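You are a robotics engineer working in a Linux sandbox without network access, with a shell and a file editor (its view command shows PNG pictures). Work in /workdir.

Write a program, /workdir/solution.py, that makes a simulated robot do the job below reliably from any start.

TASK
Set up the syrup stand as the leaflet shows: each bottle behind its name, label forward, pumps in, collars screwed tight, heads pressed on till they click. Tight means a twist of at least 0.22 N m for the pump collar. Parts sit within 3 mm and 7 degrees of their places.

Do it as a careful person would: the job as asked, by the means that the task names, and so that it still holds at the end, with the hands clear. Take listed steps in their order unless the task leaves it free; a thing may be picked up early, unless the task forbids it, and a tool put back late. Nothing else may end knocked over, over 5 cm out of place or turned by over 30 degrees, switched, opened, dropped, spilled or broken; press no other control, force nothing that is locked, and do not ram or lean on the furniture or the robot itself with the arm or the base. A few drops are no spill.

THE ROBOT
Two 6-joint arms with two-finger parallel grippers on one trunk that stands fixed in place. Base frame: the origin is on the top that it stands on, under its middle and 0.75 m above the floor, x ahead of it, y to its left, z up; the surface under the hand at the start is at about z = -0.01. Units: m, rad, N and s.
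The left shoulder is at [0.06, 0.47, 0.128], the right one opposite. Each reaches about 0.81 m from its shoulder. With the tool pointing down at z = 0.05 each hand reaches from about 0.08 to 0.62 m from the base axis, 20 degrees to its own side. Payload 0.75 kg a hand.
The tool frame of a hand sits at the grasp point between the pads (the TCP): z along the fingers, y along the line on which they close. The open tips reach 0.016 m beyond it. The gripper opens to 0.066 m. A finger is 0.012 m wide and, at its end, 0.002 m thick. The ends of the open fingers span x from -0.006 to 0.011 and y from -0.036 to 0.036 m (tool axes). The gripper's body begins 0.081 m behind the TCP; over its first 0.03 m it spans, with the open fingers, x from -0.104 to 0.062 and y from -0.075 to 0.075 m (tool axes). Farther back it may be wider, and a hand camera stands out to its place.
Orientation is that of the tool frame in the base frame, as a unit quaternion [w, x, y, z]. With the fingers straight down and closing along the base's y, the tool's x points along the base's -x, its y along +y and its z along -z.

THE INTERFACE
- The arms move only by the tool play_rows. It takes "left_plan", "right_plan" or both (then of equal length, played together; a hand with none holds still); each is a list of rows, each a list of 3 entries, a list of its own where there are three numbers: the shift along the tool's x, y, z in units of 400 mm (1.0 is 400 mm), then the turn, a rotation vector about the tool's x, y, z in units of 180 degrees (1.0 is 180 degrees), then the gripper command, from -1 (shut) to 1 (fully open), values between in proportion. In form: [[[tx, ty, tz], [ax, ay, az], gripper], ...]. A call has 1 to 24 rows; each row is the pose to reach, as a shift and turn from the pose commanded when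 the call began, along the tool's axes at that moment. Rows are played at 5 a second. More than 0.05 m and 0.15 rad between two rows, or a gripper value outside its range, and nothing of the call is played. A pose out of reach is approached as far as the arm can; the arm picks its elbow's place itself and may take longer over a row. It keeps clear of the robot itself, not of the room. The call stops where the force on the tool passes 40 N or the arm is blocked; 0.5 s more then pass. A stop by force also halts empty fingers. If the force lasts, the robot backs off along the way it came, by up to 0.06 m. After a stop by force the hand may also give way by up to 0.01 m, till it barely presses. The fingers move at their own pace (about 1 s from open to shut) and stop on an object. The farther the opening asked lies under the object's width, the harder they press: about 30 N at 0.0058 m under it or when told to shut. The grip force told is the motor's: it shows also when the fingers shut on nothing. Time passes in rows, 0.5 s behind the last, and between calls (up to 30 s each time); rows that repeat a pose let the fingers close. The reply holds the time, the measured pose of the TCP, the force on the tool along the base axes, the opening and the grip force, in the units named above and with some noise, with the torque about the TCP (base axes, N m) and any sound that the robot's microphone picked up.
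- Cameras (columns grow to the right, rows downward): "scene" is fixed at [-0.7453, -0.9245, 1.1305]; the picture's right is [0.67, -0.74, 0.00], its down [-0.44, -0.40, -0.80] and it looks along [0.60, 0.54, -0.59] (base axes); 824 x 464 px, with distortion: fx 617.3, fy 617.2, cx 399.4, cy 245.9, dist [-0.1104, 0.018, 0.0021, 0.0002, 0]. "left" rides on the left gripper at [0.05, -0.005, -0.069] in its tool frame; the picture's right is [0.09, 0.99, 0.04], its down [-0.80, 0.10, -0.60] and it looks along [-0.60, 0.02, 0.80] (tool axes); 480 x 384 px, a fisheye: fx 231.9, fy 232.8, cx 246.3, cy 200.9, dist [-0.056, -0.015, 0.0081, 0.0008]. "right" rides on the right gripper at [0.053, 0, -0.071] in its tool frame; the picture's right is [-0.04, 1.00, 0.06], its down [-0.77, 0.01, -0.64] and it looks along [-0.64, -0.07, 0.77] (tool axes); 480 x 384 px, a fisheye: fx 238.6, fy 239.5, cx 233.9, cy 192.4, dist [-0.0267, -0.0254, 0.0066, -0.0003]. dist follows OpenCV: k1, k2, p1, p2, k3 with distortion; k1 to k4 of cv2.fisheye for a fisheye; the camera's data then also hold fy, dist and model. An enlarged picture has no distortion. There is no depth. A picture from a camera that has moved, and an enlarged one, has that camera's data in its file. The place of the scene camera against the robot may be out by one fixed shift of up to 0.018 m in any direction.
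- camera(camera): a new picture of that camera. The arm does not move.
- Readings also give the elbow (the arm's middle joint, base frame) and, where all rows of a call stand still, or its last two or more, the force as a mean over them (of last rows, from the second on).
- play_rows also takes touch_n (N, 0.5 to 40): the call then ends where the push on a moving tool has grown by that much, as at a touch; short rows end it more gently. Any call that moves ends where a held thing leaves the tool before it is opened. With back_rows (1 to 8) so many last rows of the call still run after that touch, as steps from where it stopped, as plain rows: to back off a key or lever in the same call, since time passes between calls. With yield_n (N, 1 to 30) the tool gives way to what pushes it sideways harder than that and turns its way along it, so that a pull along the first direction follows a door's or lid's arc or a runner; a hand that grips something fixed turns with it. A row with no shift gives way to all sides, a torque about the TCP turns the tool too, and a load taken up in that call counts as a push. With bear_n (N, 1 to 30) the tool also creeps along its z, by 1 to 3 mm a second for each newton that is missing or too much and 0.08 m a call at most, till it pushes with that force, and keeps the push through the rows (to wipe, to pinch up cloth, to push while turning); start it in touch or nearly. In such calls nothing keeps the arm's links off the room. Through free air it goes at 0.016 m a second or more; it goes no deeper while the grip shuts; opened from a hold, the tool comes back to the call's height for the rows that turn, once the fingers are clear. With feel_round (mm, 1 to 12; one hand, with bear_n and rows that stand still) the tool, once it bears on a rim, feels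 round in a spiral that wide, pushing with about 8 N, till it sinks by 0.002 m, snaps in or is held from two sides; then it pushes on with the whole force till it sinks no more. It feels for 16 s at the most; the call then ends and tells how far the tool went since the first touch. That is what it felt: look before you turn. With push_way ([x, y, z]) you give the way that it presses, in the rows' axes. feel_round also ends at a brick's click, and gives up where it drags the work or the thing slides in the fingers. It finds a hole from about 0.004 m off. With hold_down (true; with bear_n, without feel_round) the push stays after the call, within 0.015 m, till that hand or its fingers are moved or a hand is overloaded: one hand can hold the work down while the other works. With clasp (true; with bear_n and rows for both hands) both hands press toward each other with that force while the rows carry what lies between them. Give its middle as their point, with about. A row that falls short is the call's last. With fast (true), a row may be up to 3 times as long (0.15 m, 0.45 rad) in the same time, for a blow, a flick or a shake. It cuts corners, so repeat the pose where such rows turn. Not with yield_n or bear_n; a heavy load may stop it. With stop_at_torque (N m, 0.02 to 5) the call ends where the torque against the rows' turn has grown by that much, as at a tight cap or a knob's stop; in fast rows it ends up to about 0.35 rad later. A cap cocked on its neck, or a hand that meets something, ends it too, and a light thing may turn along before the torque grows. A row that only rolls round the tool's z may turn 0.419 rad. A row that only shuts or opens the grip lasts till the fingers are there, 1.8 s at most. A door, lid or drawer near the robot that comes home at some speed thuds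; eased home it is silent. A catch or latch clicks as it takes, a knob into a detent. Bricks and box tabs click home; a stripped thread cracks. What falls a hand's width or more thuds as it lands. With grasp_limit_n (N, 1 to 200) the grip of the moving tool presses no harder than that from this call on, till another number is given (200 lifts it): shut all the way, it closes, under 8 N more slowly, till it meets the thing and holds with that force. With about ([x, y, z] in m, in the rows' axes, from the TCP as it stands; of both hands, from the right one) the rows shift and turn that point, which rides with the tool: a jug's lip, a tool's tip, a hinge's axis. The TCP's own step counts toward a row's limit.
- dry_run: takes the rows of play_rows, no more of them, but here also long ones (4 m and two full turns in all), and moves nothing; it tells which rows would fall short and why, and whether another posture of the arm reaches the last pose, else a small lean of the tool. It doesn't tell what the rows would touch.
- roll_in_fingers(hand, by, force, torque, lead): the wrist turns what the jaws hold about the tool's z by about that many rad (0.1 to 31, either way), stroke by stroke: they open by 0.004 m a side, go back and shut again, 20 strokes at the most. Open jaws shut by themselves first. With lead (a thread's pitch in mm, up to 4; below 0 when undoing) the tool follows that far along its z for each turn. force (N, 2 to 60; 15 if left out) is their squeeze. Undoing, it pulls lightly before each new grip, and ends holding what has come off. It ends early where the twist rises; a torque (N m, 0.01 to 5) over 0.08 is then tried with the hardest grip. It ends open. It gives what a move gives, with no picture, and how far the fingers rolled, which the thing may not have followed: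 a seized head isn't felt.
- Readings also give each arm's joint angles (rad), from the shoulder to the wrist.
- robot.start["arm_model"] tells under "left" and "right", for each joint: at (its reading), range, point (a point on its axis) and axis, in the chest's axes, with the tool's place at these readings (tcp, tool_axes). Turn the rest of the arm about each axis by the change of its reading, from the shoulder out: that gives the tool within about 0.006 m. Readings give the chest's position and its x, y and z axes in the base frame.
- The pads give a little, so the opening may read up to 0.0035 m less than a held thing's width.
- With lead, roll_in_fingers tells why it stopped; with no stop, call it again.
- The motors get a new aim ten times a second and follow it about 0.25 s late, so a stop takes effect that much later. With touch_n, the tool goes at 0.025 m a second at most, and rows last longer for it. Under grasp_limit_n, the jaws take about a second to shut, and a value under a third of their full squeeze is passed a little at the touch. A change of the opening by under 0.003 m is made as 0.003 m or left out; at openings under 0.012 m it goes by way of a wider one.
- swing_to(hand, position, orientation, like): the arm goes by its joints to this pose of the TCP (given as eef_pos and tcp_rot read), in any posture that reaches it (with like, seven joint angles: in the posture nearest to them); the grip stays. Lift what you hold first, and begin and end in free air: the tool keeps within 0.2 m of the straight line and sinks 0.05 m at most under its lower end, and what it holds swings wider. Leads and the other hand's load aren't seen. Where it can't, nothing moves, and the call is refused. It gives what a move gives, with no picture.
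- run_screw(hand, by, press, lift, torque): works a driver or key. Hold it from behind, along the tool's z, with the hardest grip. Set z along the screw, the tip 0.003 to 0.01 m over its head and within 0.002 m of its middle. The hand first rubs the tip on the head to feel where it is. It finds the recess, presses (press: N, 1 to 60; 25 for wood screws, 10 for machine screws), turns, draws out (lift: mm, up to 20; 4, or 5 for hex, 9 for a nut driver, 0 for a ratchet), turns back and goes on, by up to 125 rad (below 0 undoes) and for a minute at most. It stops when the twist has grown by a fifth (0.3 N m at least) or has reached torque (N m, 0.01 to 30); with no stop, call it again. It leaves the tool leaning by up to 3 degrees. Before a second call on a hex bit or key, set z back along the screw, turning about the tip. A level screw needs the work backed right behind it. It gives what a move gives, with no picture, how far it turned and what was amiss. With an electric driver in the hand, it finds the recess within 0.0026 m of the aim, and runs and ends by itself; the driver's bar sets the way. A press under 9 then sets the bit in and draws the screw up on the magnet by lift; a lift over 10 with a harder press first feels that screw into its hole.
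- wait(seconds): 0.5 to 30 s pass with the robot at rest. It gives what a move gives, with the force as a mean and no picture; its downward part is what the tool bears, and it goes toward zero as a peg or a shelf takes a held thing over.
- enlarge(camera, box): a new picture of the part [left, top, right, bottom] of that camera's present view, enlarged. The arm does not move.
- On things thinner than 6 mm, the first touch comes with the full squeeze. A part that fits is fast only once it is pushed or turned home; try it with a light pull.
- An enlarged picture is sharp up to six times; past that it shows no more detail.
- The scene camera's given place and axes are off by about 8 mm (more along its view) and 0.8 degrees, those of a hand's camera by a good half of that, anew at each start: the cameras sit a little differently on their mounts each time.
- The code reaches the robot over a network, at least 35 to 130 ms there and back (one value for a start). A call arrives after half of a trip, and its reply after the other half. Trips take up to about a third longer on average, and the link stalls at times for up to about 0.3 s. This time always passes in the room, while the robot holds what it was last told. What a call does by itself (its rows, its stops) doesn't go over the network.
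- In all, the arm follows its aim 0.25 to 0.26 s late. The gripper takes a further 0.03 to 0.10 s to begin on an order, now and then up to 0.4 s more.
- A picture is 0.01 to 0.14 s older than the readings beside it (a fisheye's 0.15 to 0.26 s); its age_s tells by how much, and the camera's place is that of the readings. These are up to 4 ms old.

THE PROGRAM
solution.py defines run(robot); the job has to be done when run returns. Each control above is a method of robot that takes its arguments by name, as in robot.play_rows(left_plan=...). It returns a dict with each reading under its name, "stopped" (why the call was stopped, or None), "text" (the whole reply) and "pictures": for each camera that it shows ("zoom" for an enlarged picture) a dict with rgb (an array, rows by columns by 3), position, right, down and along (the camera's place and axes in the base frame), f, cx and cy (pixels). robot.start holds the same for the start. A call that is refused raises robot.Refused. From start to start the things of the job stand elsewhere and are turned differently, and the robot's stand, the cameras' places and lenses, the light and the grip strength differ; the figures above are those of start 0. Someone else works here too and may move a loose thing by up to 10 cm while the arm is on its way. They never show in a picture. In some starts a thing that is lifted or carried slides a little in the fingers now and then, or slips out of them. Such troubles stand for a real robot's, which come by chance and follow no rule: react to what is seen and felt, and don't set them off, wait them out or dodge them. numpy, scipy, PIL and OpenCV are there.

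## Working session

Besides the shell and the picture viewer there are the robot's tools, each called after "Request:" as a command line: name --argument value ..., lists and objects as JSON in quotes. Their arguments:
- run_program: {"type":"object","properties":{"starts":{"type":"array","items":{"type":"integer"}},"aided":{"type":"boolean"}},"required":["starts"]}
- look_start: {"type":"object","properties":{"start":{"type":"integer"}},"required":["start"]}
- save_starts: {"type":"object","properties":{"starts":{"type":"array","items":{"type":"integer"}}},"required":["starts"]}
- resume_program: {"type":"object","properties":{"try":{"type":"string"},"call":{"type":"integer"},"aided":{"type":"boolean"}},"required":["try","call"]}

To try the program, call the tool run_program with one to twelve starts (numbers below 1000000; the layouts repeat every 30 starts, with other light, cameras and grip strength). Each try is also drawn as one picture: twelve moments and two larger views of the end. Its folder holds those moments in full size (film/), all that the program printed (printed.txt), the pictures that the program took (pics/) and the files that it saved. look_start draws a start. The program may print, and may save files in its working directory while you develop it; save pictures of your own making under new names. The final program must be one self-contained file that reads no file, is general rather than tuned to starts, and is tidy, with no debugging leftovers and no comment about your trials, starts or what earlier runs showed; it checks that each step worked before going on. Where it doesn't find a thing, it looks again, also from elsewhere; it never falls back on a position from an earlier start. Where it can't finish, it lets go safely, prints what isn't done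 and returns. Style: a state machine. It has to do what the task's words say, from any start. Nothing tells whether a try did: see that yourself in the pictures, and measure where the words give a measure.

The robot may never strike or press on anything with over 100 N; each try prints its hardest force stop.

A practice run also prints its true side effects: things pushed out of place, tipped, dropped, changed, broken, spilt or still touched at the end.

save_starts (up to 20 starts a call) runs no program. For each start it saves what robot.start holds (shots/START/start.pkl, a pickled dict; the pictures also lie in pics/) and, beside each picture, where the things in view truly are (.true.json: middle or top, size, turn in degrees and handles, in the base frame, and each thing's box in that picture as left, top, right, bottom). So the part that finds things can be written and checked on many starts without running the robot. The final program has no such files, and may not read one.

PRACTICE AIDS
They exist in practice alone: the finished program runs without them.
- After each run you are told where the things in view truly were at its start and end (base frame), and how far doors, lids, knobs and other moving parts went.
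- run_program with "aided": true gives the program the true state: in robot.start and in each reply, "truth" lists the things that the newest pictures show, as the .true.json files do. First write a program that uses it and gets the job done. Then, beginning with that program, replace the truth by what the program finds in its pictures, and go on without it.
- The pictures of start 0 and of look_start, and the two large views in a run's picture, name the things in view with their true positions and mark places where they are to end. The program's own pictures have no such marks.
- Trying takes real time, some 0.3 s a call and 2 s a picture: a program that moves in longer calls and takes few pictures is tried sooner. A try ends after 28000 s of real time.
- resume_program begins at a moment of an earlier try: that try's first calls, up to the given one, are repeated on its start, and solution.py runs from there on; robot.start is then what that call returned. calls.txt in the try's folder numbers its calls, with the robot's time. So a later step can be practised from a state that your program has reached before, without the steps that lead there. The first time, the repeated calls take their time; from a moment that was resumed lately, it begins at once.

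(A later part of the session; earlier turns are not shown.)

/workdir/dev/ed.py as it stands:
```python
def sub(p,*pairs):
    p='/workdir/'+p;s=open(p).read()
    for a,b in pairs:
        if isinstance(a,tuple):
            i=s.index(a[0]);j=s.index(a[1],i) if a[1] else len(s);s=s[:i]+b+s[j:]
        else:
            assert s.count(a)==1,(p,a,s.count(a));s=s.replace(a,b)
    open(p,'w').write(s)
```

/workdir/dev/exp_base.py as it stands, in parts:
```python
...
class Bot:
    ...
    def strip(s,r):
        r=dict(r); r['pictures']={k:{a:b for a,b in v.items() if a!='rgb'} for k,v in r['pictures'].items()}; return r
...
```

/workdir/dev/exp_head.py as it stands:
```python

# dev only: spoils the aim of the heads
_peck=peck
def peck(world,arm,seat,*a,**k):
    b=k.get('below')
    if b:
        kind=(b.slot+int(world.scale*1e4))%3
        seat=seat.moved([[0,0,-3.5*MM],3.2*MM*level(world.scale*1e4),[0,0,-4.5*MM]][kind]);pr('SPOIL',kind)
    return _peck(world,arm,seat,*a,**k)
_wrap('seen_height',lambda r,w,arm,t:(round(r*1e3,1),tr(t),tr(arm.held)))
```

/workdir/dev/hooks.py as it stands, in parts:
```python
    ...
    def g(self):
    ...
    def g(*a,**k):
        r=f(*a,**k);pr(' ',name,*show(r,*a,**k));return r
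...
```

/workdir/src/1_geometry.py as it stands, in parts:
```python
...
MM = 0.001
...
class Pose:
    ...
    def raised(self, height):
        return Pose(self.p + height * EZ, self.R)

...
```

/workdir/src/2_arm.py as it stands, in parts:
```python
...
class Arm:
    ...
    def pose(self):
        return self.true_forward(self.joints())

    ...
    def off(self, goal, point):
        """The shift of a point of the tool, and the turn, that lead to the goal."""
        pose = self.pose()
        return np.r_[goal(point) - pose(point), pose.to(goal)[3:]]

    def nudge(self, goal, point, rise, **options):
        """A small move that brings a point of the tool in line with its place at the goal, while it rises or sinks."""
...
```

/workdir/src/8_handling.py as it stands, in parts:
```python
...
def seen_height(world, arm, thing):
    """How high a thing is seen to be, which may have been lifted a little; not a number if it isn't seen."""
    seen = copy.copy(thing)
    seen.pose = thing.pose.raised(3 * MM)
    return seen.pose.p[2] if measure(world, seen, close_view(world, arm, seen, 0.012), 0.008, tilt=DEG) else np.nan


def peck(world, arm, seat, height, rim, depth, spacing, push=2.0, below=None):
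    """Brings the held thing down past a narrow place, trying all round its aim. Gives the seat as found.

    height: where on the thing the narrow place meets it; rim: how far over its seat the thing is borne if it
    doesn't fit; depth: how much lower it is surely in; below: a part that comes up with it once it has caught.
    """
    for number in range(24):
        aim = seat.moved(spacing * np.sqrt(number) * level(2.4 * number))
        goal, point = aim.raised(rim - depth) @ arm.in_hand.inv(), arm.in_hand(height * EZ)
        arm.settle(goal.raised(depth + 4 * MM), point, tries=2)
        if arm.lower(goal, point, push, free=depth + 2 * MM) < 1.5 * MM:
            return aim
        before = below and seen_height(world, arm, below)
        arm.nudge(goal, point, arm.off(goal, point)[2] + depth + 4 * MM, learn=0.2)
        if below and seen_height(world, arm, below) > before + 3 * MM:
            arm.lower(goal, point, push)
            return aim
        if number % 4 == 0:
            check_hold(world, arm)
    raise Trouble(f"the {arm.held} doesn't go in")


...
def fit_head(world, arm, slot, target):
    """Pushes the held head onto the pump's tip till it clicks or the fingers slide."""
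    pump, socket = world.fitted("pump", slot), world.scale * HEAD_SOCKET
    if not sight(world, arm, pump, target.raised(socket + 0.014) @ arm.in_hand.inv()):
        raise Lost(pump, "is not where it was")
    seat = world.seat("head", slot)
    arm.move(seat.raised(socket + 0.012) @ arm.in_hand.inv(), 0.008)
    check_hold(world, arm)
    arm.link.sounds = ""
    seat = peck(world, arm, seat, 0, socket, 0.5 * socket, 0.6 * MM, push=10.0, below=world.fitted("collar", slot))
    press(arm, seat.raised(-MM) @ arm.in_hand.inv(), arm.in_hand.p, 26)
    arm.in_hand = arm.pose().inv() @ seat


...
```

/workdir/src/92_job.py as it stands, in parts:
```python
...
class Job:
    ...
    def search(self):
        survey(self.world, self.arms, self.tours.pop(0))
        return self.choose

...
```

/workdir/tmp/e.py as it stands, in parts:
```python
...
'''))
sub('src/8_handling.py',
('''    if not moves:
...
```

Request:
run_program --starts '[126,106,61,96,47,99]' --aided true

```text
start 126: the program ran to its end; ended at 1536 s after 975 calls; force stops 0; side effects: none; picture: runs/041_start126/film.png
truly, at the start (base frame, m): vanilla syrup bottle middle [0.379, 0.31, 0.049], turned 136.0 degrees; syrup pump middle [0.203, -0.265, 0.075], turned -84.0 degrees; cherry syrup bottle middle [0.14, 0.108, 0.049], turned -94.0 degrees; syrup pump middle [0.255, -0.27, 0.075], turned 100.0 degrees; mint syrup bottle middle [0.492, 0.168, 0.049], turned -47.0 degrees; syrup pump middle [0.307, -0.275, 0.075], turned -137.0 degrees; pump collar middle [0.298, 0.176, -0.001], turned -57.0 degrees; pump head middle [0.273, -0.066, 0.001], turned -97.0 degrees; pump collar middle [0.251, 0.091, -0.001], turned -72.0 degrees; pump head middle [0.38, -0.173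, 0.001], turned -120.0 degrees; pump collar middle [0.25, -0.016, -0.001], turned -106.0 degrees; pump head middle [0.218, -0.157, 0.001], turned -68.0 degrees; pump holder middle [0.255, -0.27, 0.048], turned -5.0 degrees; syrup stand middle [0.392, -0.011, 0.006], turned -83.0 degrees; syrup stand leaflet middle [0.589, -0.097, 0.123], turned -96.0 degrees; wooden hopper lid middle [0.355, 0.392, 0.001], turned -66.0 degrees
truly, at the end (base frame, m): vanilla syrup bottle middle [0.39, 0.068, 0.058], turned -84.0 degrees; cherry syrup bottle middle [0.4, -0.009, 0.058], turned -83.0 degrees; syrup pump middle [0.4, -0.01, 0.086], turned 140.0 degrees; mint syrup bottle middle [0.409, -0.086, 0.058], turned -84.0 degrees; syrup pump middle [0.41, -0.086, 0.086], turned -120.0 degrees; pump collar middle [0.409, -0.086, 0.114], turned -167.0 degrees; pump head middle [0.376, 0.066, 0.159], turned -82.0 degrees; pump collar middle [0.4, -0.009, 0.114], turned -152.0 degrees; pump head middle [0.385, -0.011, 0.159], turned -83.0 degrees; pump collar middle [0.39, 0.068, 0.114], turned 68.0 degrees; pump head middle [0.395, -0.088, 0.159], turned -81.0 degrees; timer knob middle [0.258, 0.433, 0.0], turned -102.0 degrees; rubber bellows middle [0.31, 0.495, 0.007], turned -107.0 degrees; pump holder middle [0.255, -0.27, 0.048], turned -5.0 degrees; copper grounds spout middle [0.212, 0.545, 0.011], turned -67.0 degrees; wooden hopper lid middle [0.355, 0.392, 0.001], turned -66.0 degrees
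The syrup stand is set up.

start 106: the program ran to its end; ended at 1310 s after 855 calls; force stops 0; side effects: none; picture: runs/041_start106/film.png
truly, at the start (base frame, m): vanilla syrup bottle middle [0.303, 0.315, 0.058], turned 87.0 degrees; syrup pump middle [0.343, -0.26, 0.084], turned -66.0 degrees; cherry syrup bottle middle [0.385, 0.211, 0.058], turned -93.0 degrees; syrup pump middle [0.394, -0.275, 0.084], turned 157.0 degrees; mint syrup bottle middle [0.199, 0.146, 0.058], turned -70.0 degrees; syrup pump middle [0.445, -0.291, 0.084], turned 65.0 degrees; pump collar middle [0.187, -0.148, 0.007], turned 57.0 degrees; pump head middle [0.317, -0.042, 0.01], turned 89.0 degrees; pump collar middle [0.282, 0.077, 0.007], turned -80.0 degrees; pump head middle [0.243, -0.058, 0.01], turned -65.0 degrees; pump collar middle [0.282, 0.003, 0.007], turned -102.0 degrees; pump head middle [0.29, 0.149, 0.01], turned -28.0 degrees; pump holder middle [0.394, -0.275, 0.057], turned -17.0 degrees; syrup stand middle [0.417, 0.025, 0.015], turned -91.0 degrees; syrup stand leaflet middle [0.607, 0.166, 0.132], turned -89.0 degrees; wooden hopper lid middle [0.318, 0.423, 0.009], turned -54.0 degrees
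truly, at the end (base frame, m): vanilla syrup bottle middle [0.427, 0.102, 0.068], turned -91.0 degrees; cherry syrup bottle middle [0.425, 0.025, 0.068], turned -92.0 degrees; syrup pump middle [0.425, 0.024, 0.095], turned -142.0 degrees; mint syrup bottle middle [0.424, -0.054, 0.068], turned -91.0 degrees; syrup pump middle [0.423, -0.055, 0.095], turned 90.0 degrees; pump collar middle [0.425, 0.025, 0.123], turned 65.0 degrees; pump head middle [0.409, -0.055, 0.169], turned -90.0 degrees; pump collar middle [0.427, 0.102, 0.123], turned 118.0 degrees; pump head middle [0.412, 0.103, 0.169], turned -91.0 degrees; pump collar middle [0.424, -0.054, 0.123], turned 112.0 degrees; pump head middle [0.411, 0.025, 0.169], turned -92.0 degrees; timer knob middle [0.259, 0.47, 0.008], turned -79.0 degrees; wooden hopper lid middle [0.318, 0.423, 0.009], turned -54.0 degrees; rubber bellows middle [0.316, 0.54, 0.017], turned -60.0 degrees; copper grounds spout middle [0.224, 0.57, 0.018], turned -123.0 degrees; pump holder middle [0.393, -0.275, 0.057], turned -17.0 degrees
The syrup stand is set up.

start 61: the program ran to its end; ended at 1371 s after 839 calls; force stops 0; side effects: none; picture: runs/041_start61/film.png
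truly, at the start (base frame, m): vanilla syrup bottle middle [0.311, 0.113, 0.054], turned -125.0 degrees; syrup pump middle [0.183, -0.366, 0.08], turned 107.0 degrees; cherry syrup bottle middle [0.107, 0.127, 0.054], turned 119.0 degrees; syrup pump middle [0.235, -0.358, 0.08], turned 149.0 degrees; mint syrup bottle middle [0.389, 0.192, 0.054], turned -117.0 degrees; syrup pump middle [0.288, -0.35, 0.08], turned 98.0 degrees; pump collar middle [0.224, 0.085, 0.003], turned -89.0 degrees; pump head middle [0.175, -0.166, 0.005], turned -80.0 degrees; pump collar middle [0.15, -0.015, 0.003], turned 95.0 degrees; pump head middle [0.274, -0.252, 0.005], turned -96.0 degrees; pump collar middle [0.215, -0.107, 0.003], turned 165.0 degrees; pump head middle [0.093, -0.098, 0.005], turned -66.0 degrees; syrup stand middle [0.325, -0.084, 0.011], turned -96.0 degrees; pump holder middle [0.235, -0.358, 0.053], turned 8.0 degrees; syrup stand leaflet middle [0.527, -0.099, 0.128], turned -95.0 degrees; finger guard middle [0.418, 0.331, 0.009], turned -72.0 degrees
truly, at the end (base frame, m): vanilla syrup bottle middle [0.341, -0.008, 0.063], turned -97.0 degrees; syrup pump middle [0.334, -0.086, 0.091], turned -14.0 degrees; cherry syrup bottle middle [0.334, -0.086, 0.063], turned -98.0 degrees; syrup pump middle [0.341, -0.008, 0.091], turned 165.0 degrees; mint syrup bottle middle [0.325, -0.164, 0.063], turned -97.0 degrees; syrup pump middle [0.325, -0.164, 0.091], turned 32.0 degrees; pump collar middle [0.325, -0.164, 0.119], turned 62.0 degrees; pump head middle [0.32, -0.084, 0.165], turned -97.0 degrees; pump collar middle [0.341, -0.008, 0.119], turned -109.0 degrees; pump head middle [0.311, -0.163, 0.165], turned -95.0 degrees; pump collar middle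 [0.334, -0.086, 0.119], turned -49.0 degrees; pump head middle [0.327, -0.006, 0.165], turned -96.0 degrees; pump holder middle [0.235, -0.358, 0.053], turned 8.0 degrees; copper grounds spout middle [0.255, 0.511, 0.016], turned -106.0 degrees; timer knob middle [0.25, 0.439, 0.005], turned -72.0 degrees; rubber bellows middle [0.329, 0.486, 0.012], turned -89.0 degrees
150 the cherry bottle has slid in the fingers
Setback: the cherry bottle has slid in the fingers.
The syrup stand is set up.

start 96: the program ran to its end; ended at 1558 s after 955 calls; force stops 0; side effects: none; picture: runs/041_start96/film.png
truly, at the start (base frame, m): vanilla syrup bottle middle [0.379, 0.31, 0.049], turned 136.0 degrees; syrup pump middle [0.203, -0.265, 0.075], turned -84.0 degrees; cherry syrup bottle middle [0.14, 0.108, 0.049], turned -94.0 degrees; syrup pump middle [0.255, -0.27, 0.075], turned 100.0 degrees; mint syrup bottle middle [0.492, 0.168, 0.049], turned -47.0 degrees; syrup pump middle [0.307, -0.275, 0.075], turned -137.0 degrees; pump collar middle [0.298, 0.176, -0.001], turned -57.0 degrees; pump head middle [0.273, -0.066, 0.001], turned -97.0 degrees; pump collar middle [0.251, 0.091, -0.001], turned -72.0 degrees; pump head middle [0.38, -0.173, 0.001], turned -120.0 degrees; pump collar middle [0.25, -0.016, -0.001], turned -106.0 degrees; pump head middle [0.218, -0.157, 0.001], turned -68.0 degrees; pump holder middle [0.255, -0.27, 0.048], turned -5.0 degrees; syrup stand middle [0.392, -0.011, 0.006], turned -83.0 degrees; syrup stand leaflet middle [0.589, -0.097, 0.123], turned -96.0 degrees; wooden hopper lid middle [0.355, 0.392, 0.001], turned -66.0 degrees
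truly, at the end (base frame, m): vanilla syrup bottle middle [0.39, 0.067, 0.058], turned -83.0 degrees; syrup pump middle [0.399, -0.01, 0.086], turned -41.0 degrees; cherry syrup bottle middle [0.399, -0.01, 0.058], turned -84.0 degrees; mint syrup bottle middle [0.409, -0.086, 0.058], turned -83.0 degrees; syrup pump middle [0.39, 0.067, 0.086], turned 172.0 degrees; pump collar middle [0.409, -0.086, 0.114], turned -165.0 degrees; pump head middle [0.376, 0.065, 0.159], turned -79.0 degrees; pump collar middle [0.399, -0.01, 0.114], turned -154.0 degrees; pump head middle [0.395, -0.089, 0.159], turned -81.0 degrees; pump collar middle [0.39, 0.067, 0.114], turned 70.0 degrees; pump head middle [0.385, -0.012, 0.159], turned -83.0 degrees; timer knob middle [0.258, 0.433, 0.0], turned -102.0 degrees; rubber bellows middle [0.31, 0.495, 0.007], turned -107.0 degrees; pump holder middle [0.255, -0.27, 0.048], turned -5.0 degrees; copper grounds spout middle [0.212, 0.545, 0.011], turned -67.0 degrees; wooden hopper lid middle [0.355, 0.392, 0.001], turned -66.0 degrees
768 the head is not where it was
Setback: the head is not where it was.
The syrup stand is set up.

start 47: the program ran to its end; ended at 1253 s after 804 calls; force stops 0; side effects: none; picture: runs/041_start47/film.png
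truly, at the start (base frame, m): vanilla syrup bottle middle [0.455, 0.284, 0.053], turned -57.0 degrees; syrup pump middle [0.375, -0.312, 0.079], turned -45.0 degrees; cherry syrup bottle middle [0.329, 0.191, 0.053], turned -94.0 degrees; syrup pump middle [0.427, -0.315, 0.079], turned 61.0 degrees; mint syrup bottle middle [0.413, 0.204, 0.053], turned -97.0 degrees; syrup pump middle [0.48, -0.319, 0.079], turned 4.0 degrees; pump collar middle [0.186, 0.031, 0.003], turned -95.0 degrees; pump head middle [0.279, -0.058, 0.005], turned -101.0 degrees; pump collar middle [0.295, 0.122, 0.003], turned -104.0 degrees; pump head middle [0.228, -0.122, 0.005], turned -84.0 degrees; pump collar middle [0.221, -0.182, 0.003], turned -97.0 degrees; pump head middle [0.298, 0.055, 0.005], turned 0.0 degrees; syrup stand middle [0.398, -0.004, 0.01], turned -90.0 degrees; pump holder middle [0.427, -0.315, 0.052], turned -4.0 degrees; syrup stand leaflet middle [0.576, 0.029, 0.127], turned -91.0 degrees; wooden hopper lid middle [0.313, 0.422, 0.005], turned -103.0 degrees
truly, at the end (base frame, m): vanilla syrup bottle middle [0.405, 0.076, 0.063], turned -90.0 degrees; syrup pump middle [0.406, -0.003, 0.091], turned 19.0 degrees; cherry syrup bottle middle [0.405, -0.003, 0.063], turned -91.0 degrees; syrup pump middle [0.405, 0.076, 0.091], turned 5.0 degrees; mint syrup bottle middle [0.405, -0.081, 0.063], turned -90.0 degrees; syrup pump middle [0.405, -0.082, 0.091], turned 24.0 degrees; pump collar middle [0.405, 0.076, 0.118], turned -158.0 degrees; pump head middle [0.391, 0.076, 0.164], turned -90.0 degrees; pump collar middle [0.405, -0.081, 0.118], turned -169.0 degrees; pump head middle [0.391, -0.082, 0.164], turned -90.0 degrees; pump collar middle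 [0.405, -0.003, 0.118], turned 177.0 degrees; pump head middle [0.391, -0.003, 0.164], turned -91.0 degrees; timer knob middle [0.247, 0.452, 0.003], turned -60.0 degrees; wooden hopper lid middle [0.313, 0.422, 0.005], turned -103.0 degrees; copper grounds spout middle [0.222, 0.533, 0.013], turned -55.0 degrees; rubber bellows middle [0.352, 0.522, 0.012], turned -108.0 degrees
The syrup stand is set up.

start 99: the program ran to its end; ended at 1557 s after 1110 calls; force stops 0; side effects: none; picture: runs/041_start99/film.png
truly, at the start (base frame, m): vanilla syrup bottle middle [0.223, 0.15, 0.051], turned -75.0 degrees; syrup pump middle [0.277, -0.358, 0.076], turned 76.0 degrees; cherry syrup bottle middle [0.382, 0.114, 0.051], turned -24.0 degrees; syrup pump middle [0.319, -0.388, 0.076], turned 135.0 degrees; mint syrup bottle middle [0.375, 0.241, 0.051], turned 6.0 degrees; syrup pump middle [0.362, -0.418, 0.076], turned -57.0 degrees; pump collar middle [0.301, 0.138, 0.001], turned -122.0 degrees; pump head middle [0.216, -0.023, 0.003], turned -93.0 degrees; pump collar middle [0.29, -0.006, 0.001], turned -71.0 degrees; pump head middle [0.325, -0.269, 0.003], turned -90.0 degrees; pump collar middle [0.293, 0.065, 0.001], turned -53.0 degrees; pump head middle [0.215, -0.155, 0.003], turned -116.0 degrees; pump holder middle [0.319, -0.388, 0.05], turned -35.0 degrees; syrup stand middle [0.375, -0.072, 0.008], turned -94.0 degrees; syrup stand leaflet middle [0.573, -0.134, 0.125], turned -90.0 degrees; wooden hopper lid middle [0.317, 0.362, 0.003], turned -112.0 degrees
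truly, at the end (base frame, m): vanilla syrup bottle middle [0.389, 0.005, 0.06], turned -94.0 degrees; syrup pump middle [0.389, 0.005, 0.087], turned 151.0 degrees; cherry syrup bottle middle [0.383, -0.073, 0.06], turned -96.0 degrees; syrup pump middle [0.383, -0.073, 0.087], turned 180.0 degrees; mint syrup bottle middle [0.378, -0.15, 0.06], turned -96.0 degrees; syrup pump middle [0.378, -0.15, 0.087], turned -74.0 degrees; pump collar middle [0.378, -0.15, 0.115], turned 38.0 degrees; pump head middle [0.375, 0.006, 0.16], turned -94.0 degrees; pump collar middle [0.389, 0.005, 0.115], turned 76.0 degrees; pump head middle [0.364, -0.15, 0.161], turned -93.0 degrees; pump collar middle [0.383, -0.073, 0.115], turned 143.0 degrees; pump head middle [0.369, -0.072, 0.161], turned -94.0 degrees; pump holder middle [0.32, -0.388, 0.05], turned -35.0 degrees; rubber bellows middle [0.326, 0.463, 0.01], turned -110.0 degrees; timer knob middle [0.216, 0.437, 0.001], turned -85.0 degrees; copper grounds spout middle [0.299, 0.53, 0.011], turned -98.0 degrees
875 the head doesn't go in
Setback: the head doesn't go in.
The syrup stand is set up.
```

```bash
cd /workdir && ./mk && cat > tmp/hs.py <<'E'
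import glob,re,sys
for f in sorted(glob.glob(f'runs/{sys.argv[1]}_*/out.txt')):
    on=False;print('\n'+f[5:-8],end='')
    for l in open(f):
        if 'SPOIL' in l: on=True;print('\n ',l.strip(),end=' ')
        elif on:
            if ' lower ' in l: g=re.search(r'left (\S+) \[.*?\] \[(.*?)\]',l);print(f'L{g[1]}/{g[2].split()[-1]}',end=' ')
            elif 'seen_height' in l:
                z=re.findall(r'\(\[\S+, \S+, (\S+)\]',l);print('h'+l.split()[2],'/'.join(x[2:] for x in z),end=' ')
            elif '  press ' in l: print('P'+l.split()[2][0],end=' ')
            elif 'RECOVER' in l: print(l.strip()[:70],end=' ')
            elif 'ACCEPT' in l: print('OK',end='');on=False
E
python3 tmp/hs.py 041
```

```text
2252 solution.py

041_start106
  [645] SPOIL 1 L3.4/16. h121.4 123/179 h120.1 123/184 L3.3/14. h120.9 123/179 h121.5 123/181 L3.3/17. h120.7 123/179 h120.0 123/182 L3.2/15. h120.9 123/179 h122.1 123/183 L3.3/16. h120.9 123/178 h121.4 123/181 L3.8/15. h120.3 123/179 h120.7 123/181 L-0.0/11. PT OK
  [734] SPOIL 2 L3.8/15. h120.9 123/174 h121.3 124/174 L4.2/14. h120.9 123/174 h123.2 126/177 L4.2/13. h121.2 124/174 h121.6 124/175 L4.0/11. h120.7 123/174 h123.3 126/177 L4.2/10. h120.8 123/174 h126.1 128/18 L3.9/13. PT OK
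  [816] SPOIL 0 L2.3/14. h120.4 123/173 h122.3 126/175 L2.3/14. h121.6 123/173 h125.1 127/177 L2.2/12. PT OK
041_start126
  [702] SPOIL 2 L2.6/11. h108.5 114/163 h113.0 119/168 L2.5/14. PT OK
  [747] SPOIL 1 L3.0/15. h108.8 114/169 h109.2 114/176 L3.1/15. h108.6 114/168 h109.1 114/175 L3.1/17. h109.0 114/168 h109.0 114/173 L2.9/16. h108.7 114/168 h108.9 114/174 L2.8/13. h108.7 114/168 h109.1 114/174 L3.0/17. h109.0 114/168 h109.3 114/173 L3.0/16. h108.4 114/168 h109.3 114/172 L3.0/16. h109.0 114/168 h109.0 114/173 L3.1/15. h108.8 114/168 h109.2 114/172 L2.9/17. h110.0 114/168 h109.1 114/173 L3.0/16. h108.5 114/168 h109.3 114/173 L3.2/15. h109.3 114/168 h109.0 114/172 L3.0/17. h108.9 114/168 h109.6 114/174 L-0.6/5. PT OK
  [934] SPOIL 0 L3.0/14. h107.5 114/164 h109.4 115/166 L3.3/11. h107.8 114/164 h111.5 117/168 L2.9/11. PT OK
041_start47
  [645] SPOIL 2 L3.9/16. h111.7 118/169 h113.4 12/171 L3.9/13. h111.5 118/169 h111.5 119/17 L4.0/15. h111.1 118/169 h114.0 121/172 L4.3/11. h111.1 119/169 h114.7 123/174 L4.2/13. PT OK
  [712] SPOIL 0 L2.5/10. h112.7 118/169 h117.8 124/174 L2.3/14. PT OK
  [751] SPOIL 1 L3.5/14. h111.5 118/174 h111.5 118/176 L3.8/15. h111.7 118/174 h111.5 118/178 L3.6/14. h111.6 119/174 h111.9 118/179 L-0.4/12. PT OK
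041_start61
  [633] SPOIL 1 L3.5/15. h114.7 119/175 h115.2 119/181 L3.6/14. h114.5 119/175 h115.1 119/182 L3.4/14. h114.9 119/175 h115.3 119/182 L-0.7/11. PT OK
  [690] SPOIL 2 L3.1/14. h114.5 119/17 h116.0 121/172 L3.3/13. h114.7 119/171 h116.6 122/174 L3.1/15. h114.7 119/171 h120.5 125/177 L3.1/9. PF L6.3/9. PT OK
  [773] SPOIL 0 L2.1/13. h114.0 119/169 h114.9 12/17 L2.2/10. h114.5 119/17 h118.2 123/173 L2.5/8. PF L6.4/14. PT OK
041_start96
  [722] SPOIL 1 L0.5/9. PF L7.5/8. PT OK
  [794] SPOIL 0 L2.5/16. h109.4 114/163 h111.9 117/167 L2.8/15. h108.8 114/164 h112.7 119/169 L2.7/14. PF L7.4/9. PT OK
  [900] SPOIL 2 L3.2/15. h108.4 114/163 h108.8 114/164 L3.6/12. h108.5 114/163 h109.2 114/164 L3.8/9. h108.3 114/163 h110.8 116/166 L3.8/8. h108.7 114/163 h113.4 118/168 L3.6/13. PT OK
041_start99
  [652] SPOIL 1 L3.3/10. h107.8 115/17 h107.8 115/178 L3.1/13. h108.3 115/17 h108.4 115/179 L3.1/10. h108.4 115/17 h108.6 115/177 L2.7/14. h108.3 115/17 h108.1 115/175 L3.1/16. h108.6 115/169 h108.7 115/175 L3.1/17. h108.4 115/17 h108.8 115/175 L3.0/15. h107.9 115/169 h108.4 115/175 L3.0/16. h108.8 115/169 h108.6 115/175 L2.9/15. h108.1 115/169 h108.6 115/175 L2.9/14. h108.9 115/169 h108.5 115/173 L3.0/17. h108.4 115/169 h108.9 115/173 L2.7/14. h107.6 115/169 h109.1 115/174 L2.9/15. h108.4 115/169 h108.2 115/174 L3.0/16. h108.6 115/169 h108.5 115/173 L3.1/15. h108.9 115/17 h109.2 115/175 L2.8/11. h108.4 115/17 h108.4 115/174 L2.7/15. h107.7 115/169 h109.0 115/174 L2.8/16. h108.5 115/169 h109.5 115/174 L2.9/16. h107.9 115/169 h110.6 115/174 L2.7/16. h108.2 115/169 h109.4 115/175 L2.9/12. h108.5 115/169 h108.6 115/172 L3.0/12. h108.8 115/169 h109.4 115/173 L2.6/16. h108.3 115/169 h108.6 115/174 L2.6/16. h107.9 115/169 h108.7 115/173 [875] RECOVER 875 the head doesn't go in 60 1312.8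 
  [883] SPOIL 1 L4.3/14. h108.7 115/17 h109.3 115/176 L4.1/15. h108.3 115/17 h109.0 115/174 L4.2/17. h109.0 115/17 h109.0 115/174 L3.9/16. h108.5 115/169 h108.6 115/17 L3.8/13. h108.2 115/169 h108.8 115/171 L3.8/18. h107.6 115/169 h108.4 115/172 L3.7/16. h107.2 115/169 h108.8 115/172 L3.9/14. h107.8 115/169 h109.7 115/173 L3.7/14. h107.6 115/169 h109.3 115/171 L3.8/17. h107.5 115/17 h109.1 115/172 L0.7/10. PT OK
  [1010] SPOIL 2 L3.7/14. h107.7 115/166 h108.9 115/166 L4.1/15. h107.9 115/166 h110.2 117/168 L4.0/13. h107.9 115/166 h110.9 118/169 L4.3/16. h107.9 115/166 h111.6 118/169 L4.3/12. PT OK
  [1077] SPOIL 0 L1.9/9. h108.5 115/166 h118.5 124/175 L1.6/12. PT OK
```

```bash
cd /workdir && python3 - <<'E'
import sys; sys.path.insert(0,'dev')
from ed import sub
if '9 * MM if below' not in open('src/8_handling.py').read():
  sub('src/8_handling.py',
 ('thing.pose.raised(3 * MM)','thing.pose.raised(5 * MM)'),
 ('''        arm.nudge(goal, point, arm.off(goal, point)[2] + depth + 4 * MM, learn=0.2)
        if below and seen_height(world, arm, below) > before + 3 * MM:''','''        arm.nudge(goal, point, 9 * MM if below else arm.off(goal, point)[2] + depth + 4 * MM, learn=0.2)
        if below and seen_height(world, arm, below) > before + 4 * MM:'''),
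 ('0.5 * socket, 0.6 * MM','0.55 * socket, 0.6 * MM'))
E
./mk dev/hooks.py dev/exp_head.py && python3 dev/lint.py; grep -h "\] PLACE" runs/041_start47/out.txt | tail -3; n=$(grep -h "\] PLACE" runs/041_start47/out.txt | tail -3 | head -1 | awk '{print $3}'); python3 dev/resume.py runs/041_start47 $n; echo $n
```

```text
2380 solution.py
unused []
undefined []
[640] PLACE 640  55 1069.8
[706] PLACE 706  57 1140.4
[746] PLACE 746  58 1191.4
640
```

Request:
resume_program --try "041_start47" --call 640 --aided true

```text
start 47: the program ran to its end; ended at 1238 s after 141 calls; force stops 0; side effects: none; picture: runs/042_start47/film.png
truly, at the start (base frame, m): vanilla syrup bottle middle [0.455, 0.284, 0.053], turned -57.0 degrees; syrup pump middle [0.375, -0.312, 0.079], turned -45.0 degrees; cherry syrup bottle middle [0.329, 0.191, 0.053], turned -94.0 degrees; syrup pump middle [0.427, -0.315, 0.079], turned 61.0 degrees; mint syrup bottle middle [0.413, 0.204, 0.053], turned -97.0 degrees; syrup pump middle [0.48, -0.319, 0.079], turned 4.0 degrees; pump collar middle [0.186, 0.031, 0.003], turned -95.0 degrees; pump head middle [0.279, -0.058, 0.005], turned -101.0 degrees; pump collar middle [0.295, 0.122, 0.003], turned -104.0 degrees; pump head middle [0.228, -0.122, 0.005], turned -84.0 degrees; pump collar middle [0.221, -0.182, 0.003], turned -97.0 degrees; pump head middle [0.298, 0.055, 0.005], turned 0.0 degrees; syrup stand middle [0.398, -0.004, 0.01], turned -90.0 degrees; pump holder middle [0.427, -0.315, 0.052], turned -4.0 degrees; syrup stand leaflet middle [0.576, 0.029, 0.127], turned -91.0 degrees; wooden hopper lid middle [0.313, 0.422, 0.005], turned -103.0 degrees
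truly, at the end (base frame, m): vanilla syrup bottle middle [0.405, 0.076, 0.063], turned -90.0 degrees; syrup pump middle [0.405, -0.003, 0.091], turned 20.0 degrees; cherry syrup bottle middle [0.405, -0.003, 0.063], turned -90.0 degrees; syrup pump middle [0.405, 0.075, 0.091], turned 5.0 degrees; mint syrup bottle middle [0.406, -0.082, 0.063], turned -91.0 degrees; syrup pump middle [0.406, -0.083, 0.091], turned 23.0 degrees; pump collar middle [0.405, 0.076, 0.118], turned -158.0 degrees; pump head middle [0.391, 0.075, 0.164], turned -90.0 degrees; pump collar middle [0.406, -0.082, 0.118], turned -170.0 degrees; pump head middle [0.391, -0.082, 0.164], turned -92.0 degrees; pump collar middle [0.405, -0.003, 0.118], turned 177.0 degrees; pump head middle [0.391, -0.003, 0.164], turned -90.0 degrees; timer knob middle [0.247, 0.452, 0.003], turned -60.0 degrees; wooden hopper lid middle [0.313, 0.422, 0.005], turned -103.0 degrees; copper grounds spout middle [0.222, 0.533, 0.013], turned -55.0 degrees; rubber bellows middle [0.352, 0.522, 0.012], turned -108.0 degrees
The syrup stand is set up.
```

```bash
cd /workdir && ./mk && python3 dev/lint.py && python3 tmp/hs.py 042; awk 'length>120' solution.py | wc -l
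```

```text
2252 solution.py
unused []
undefined []

042_start47
  [5] SPOIL 2 L4.0/11. h112.5 118/169 h115.4 122/172 L4.1/15. h112.5 118/169 h118.6 125/175 L4.0/16. PT OK
  [57] SPOIL 0 L2.8/14. h112.5 119/169 h118.4 124/174 L2.9/15. PT OK
  [96] SPOIL 1 L0.7/5. PF L11.0/8. PT OK0
```

```bash
cd /workdir && cp solution.py tmp/final_043.py && grep -c "pickle\|SPOIL" solution.py
```

```text
0
```

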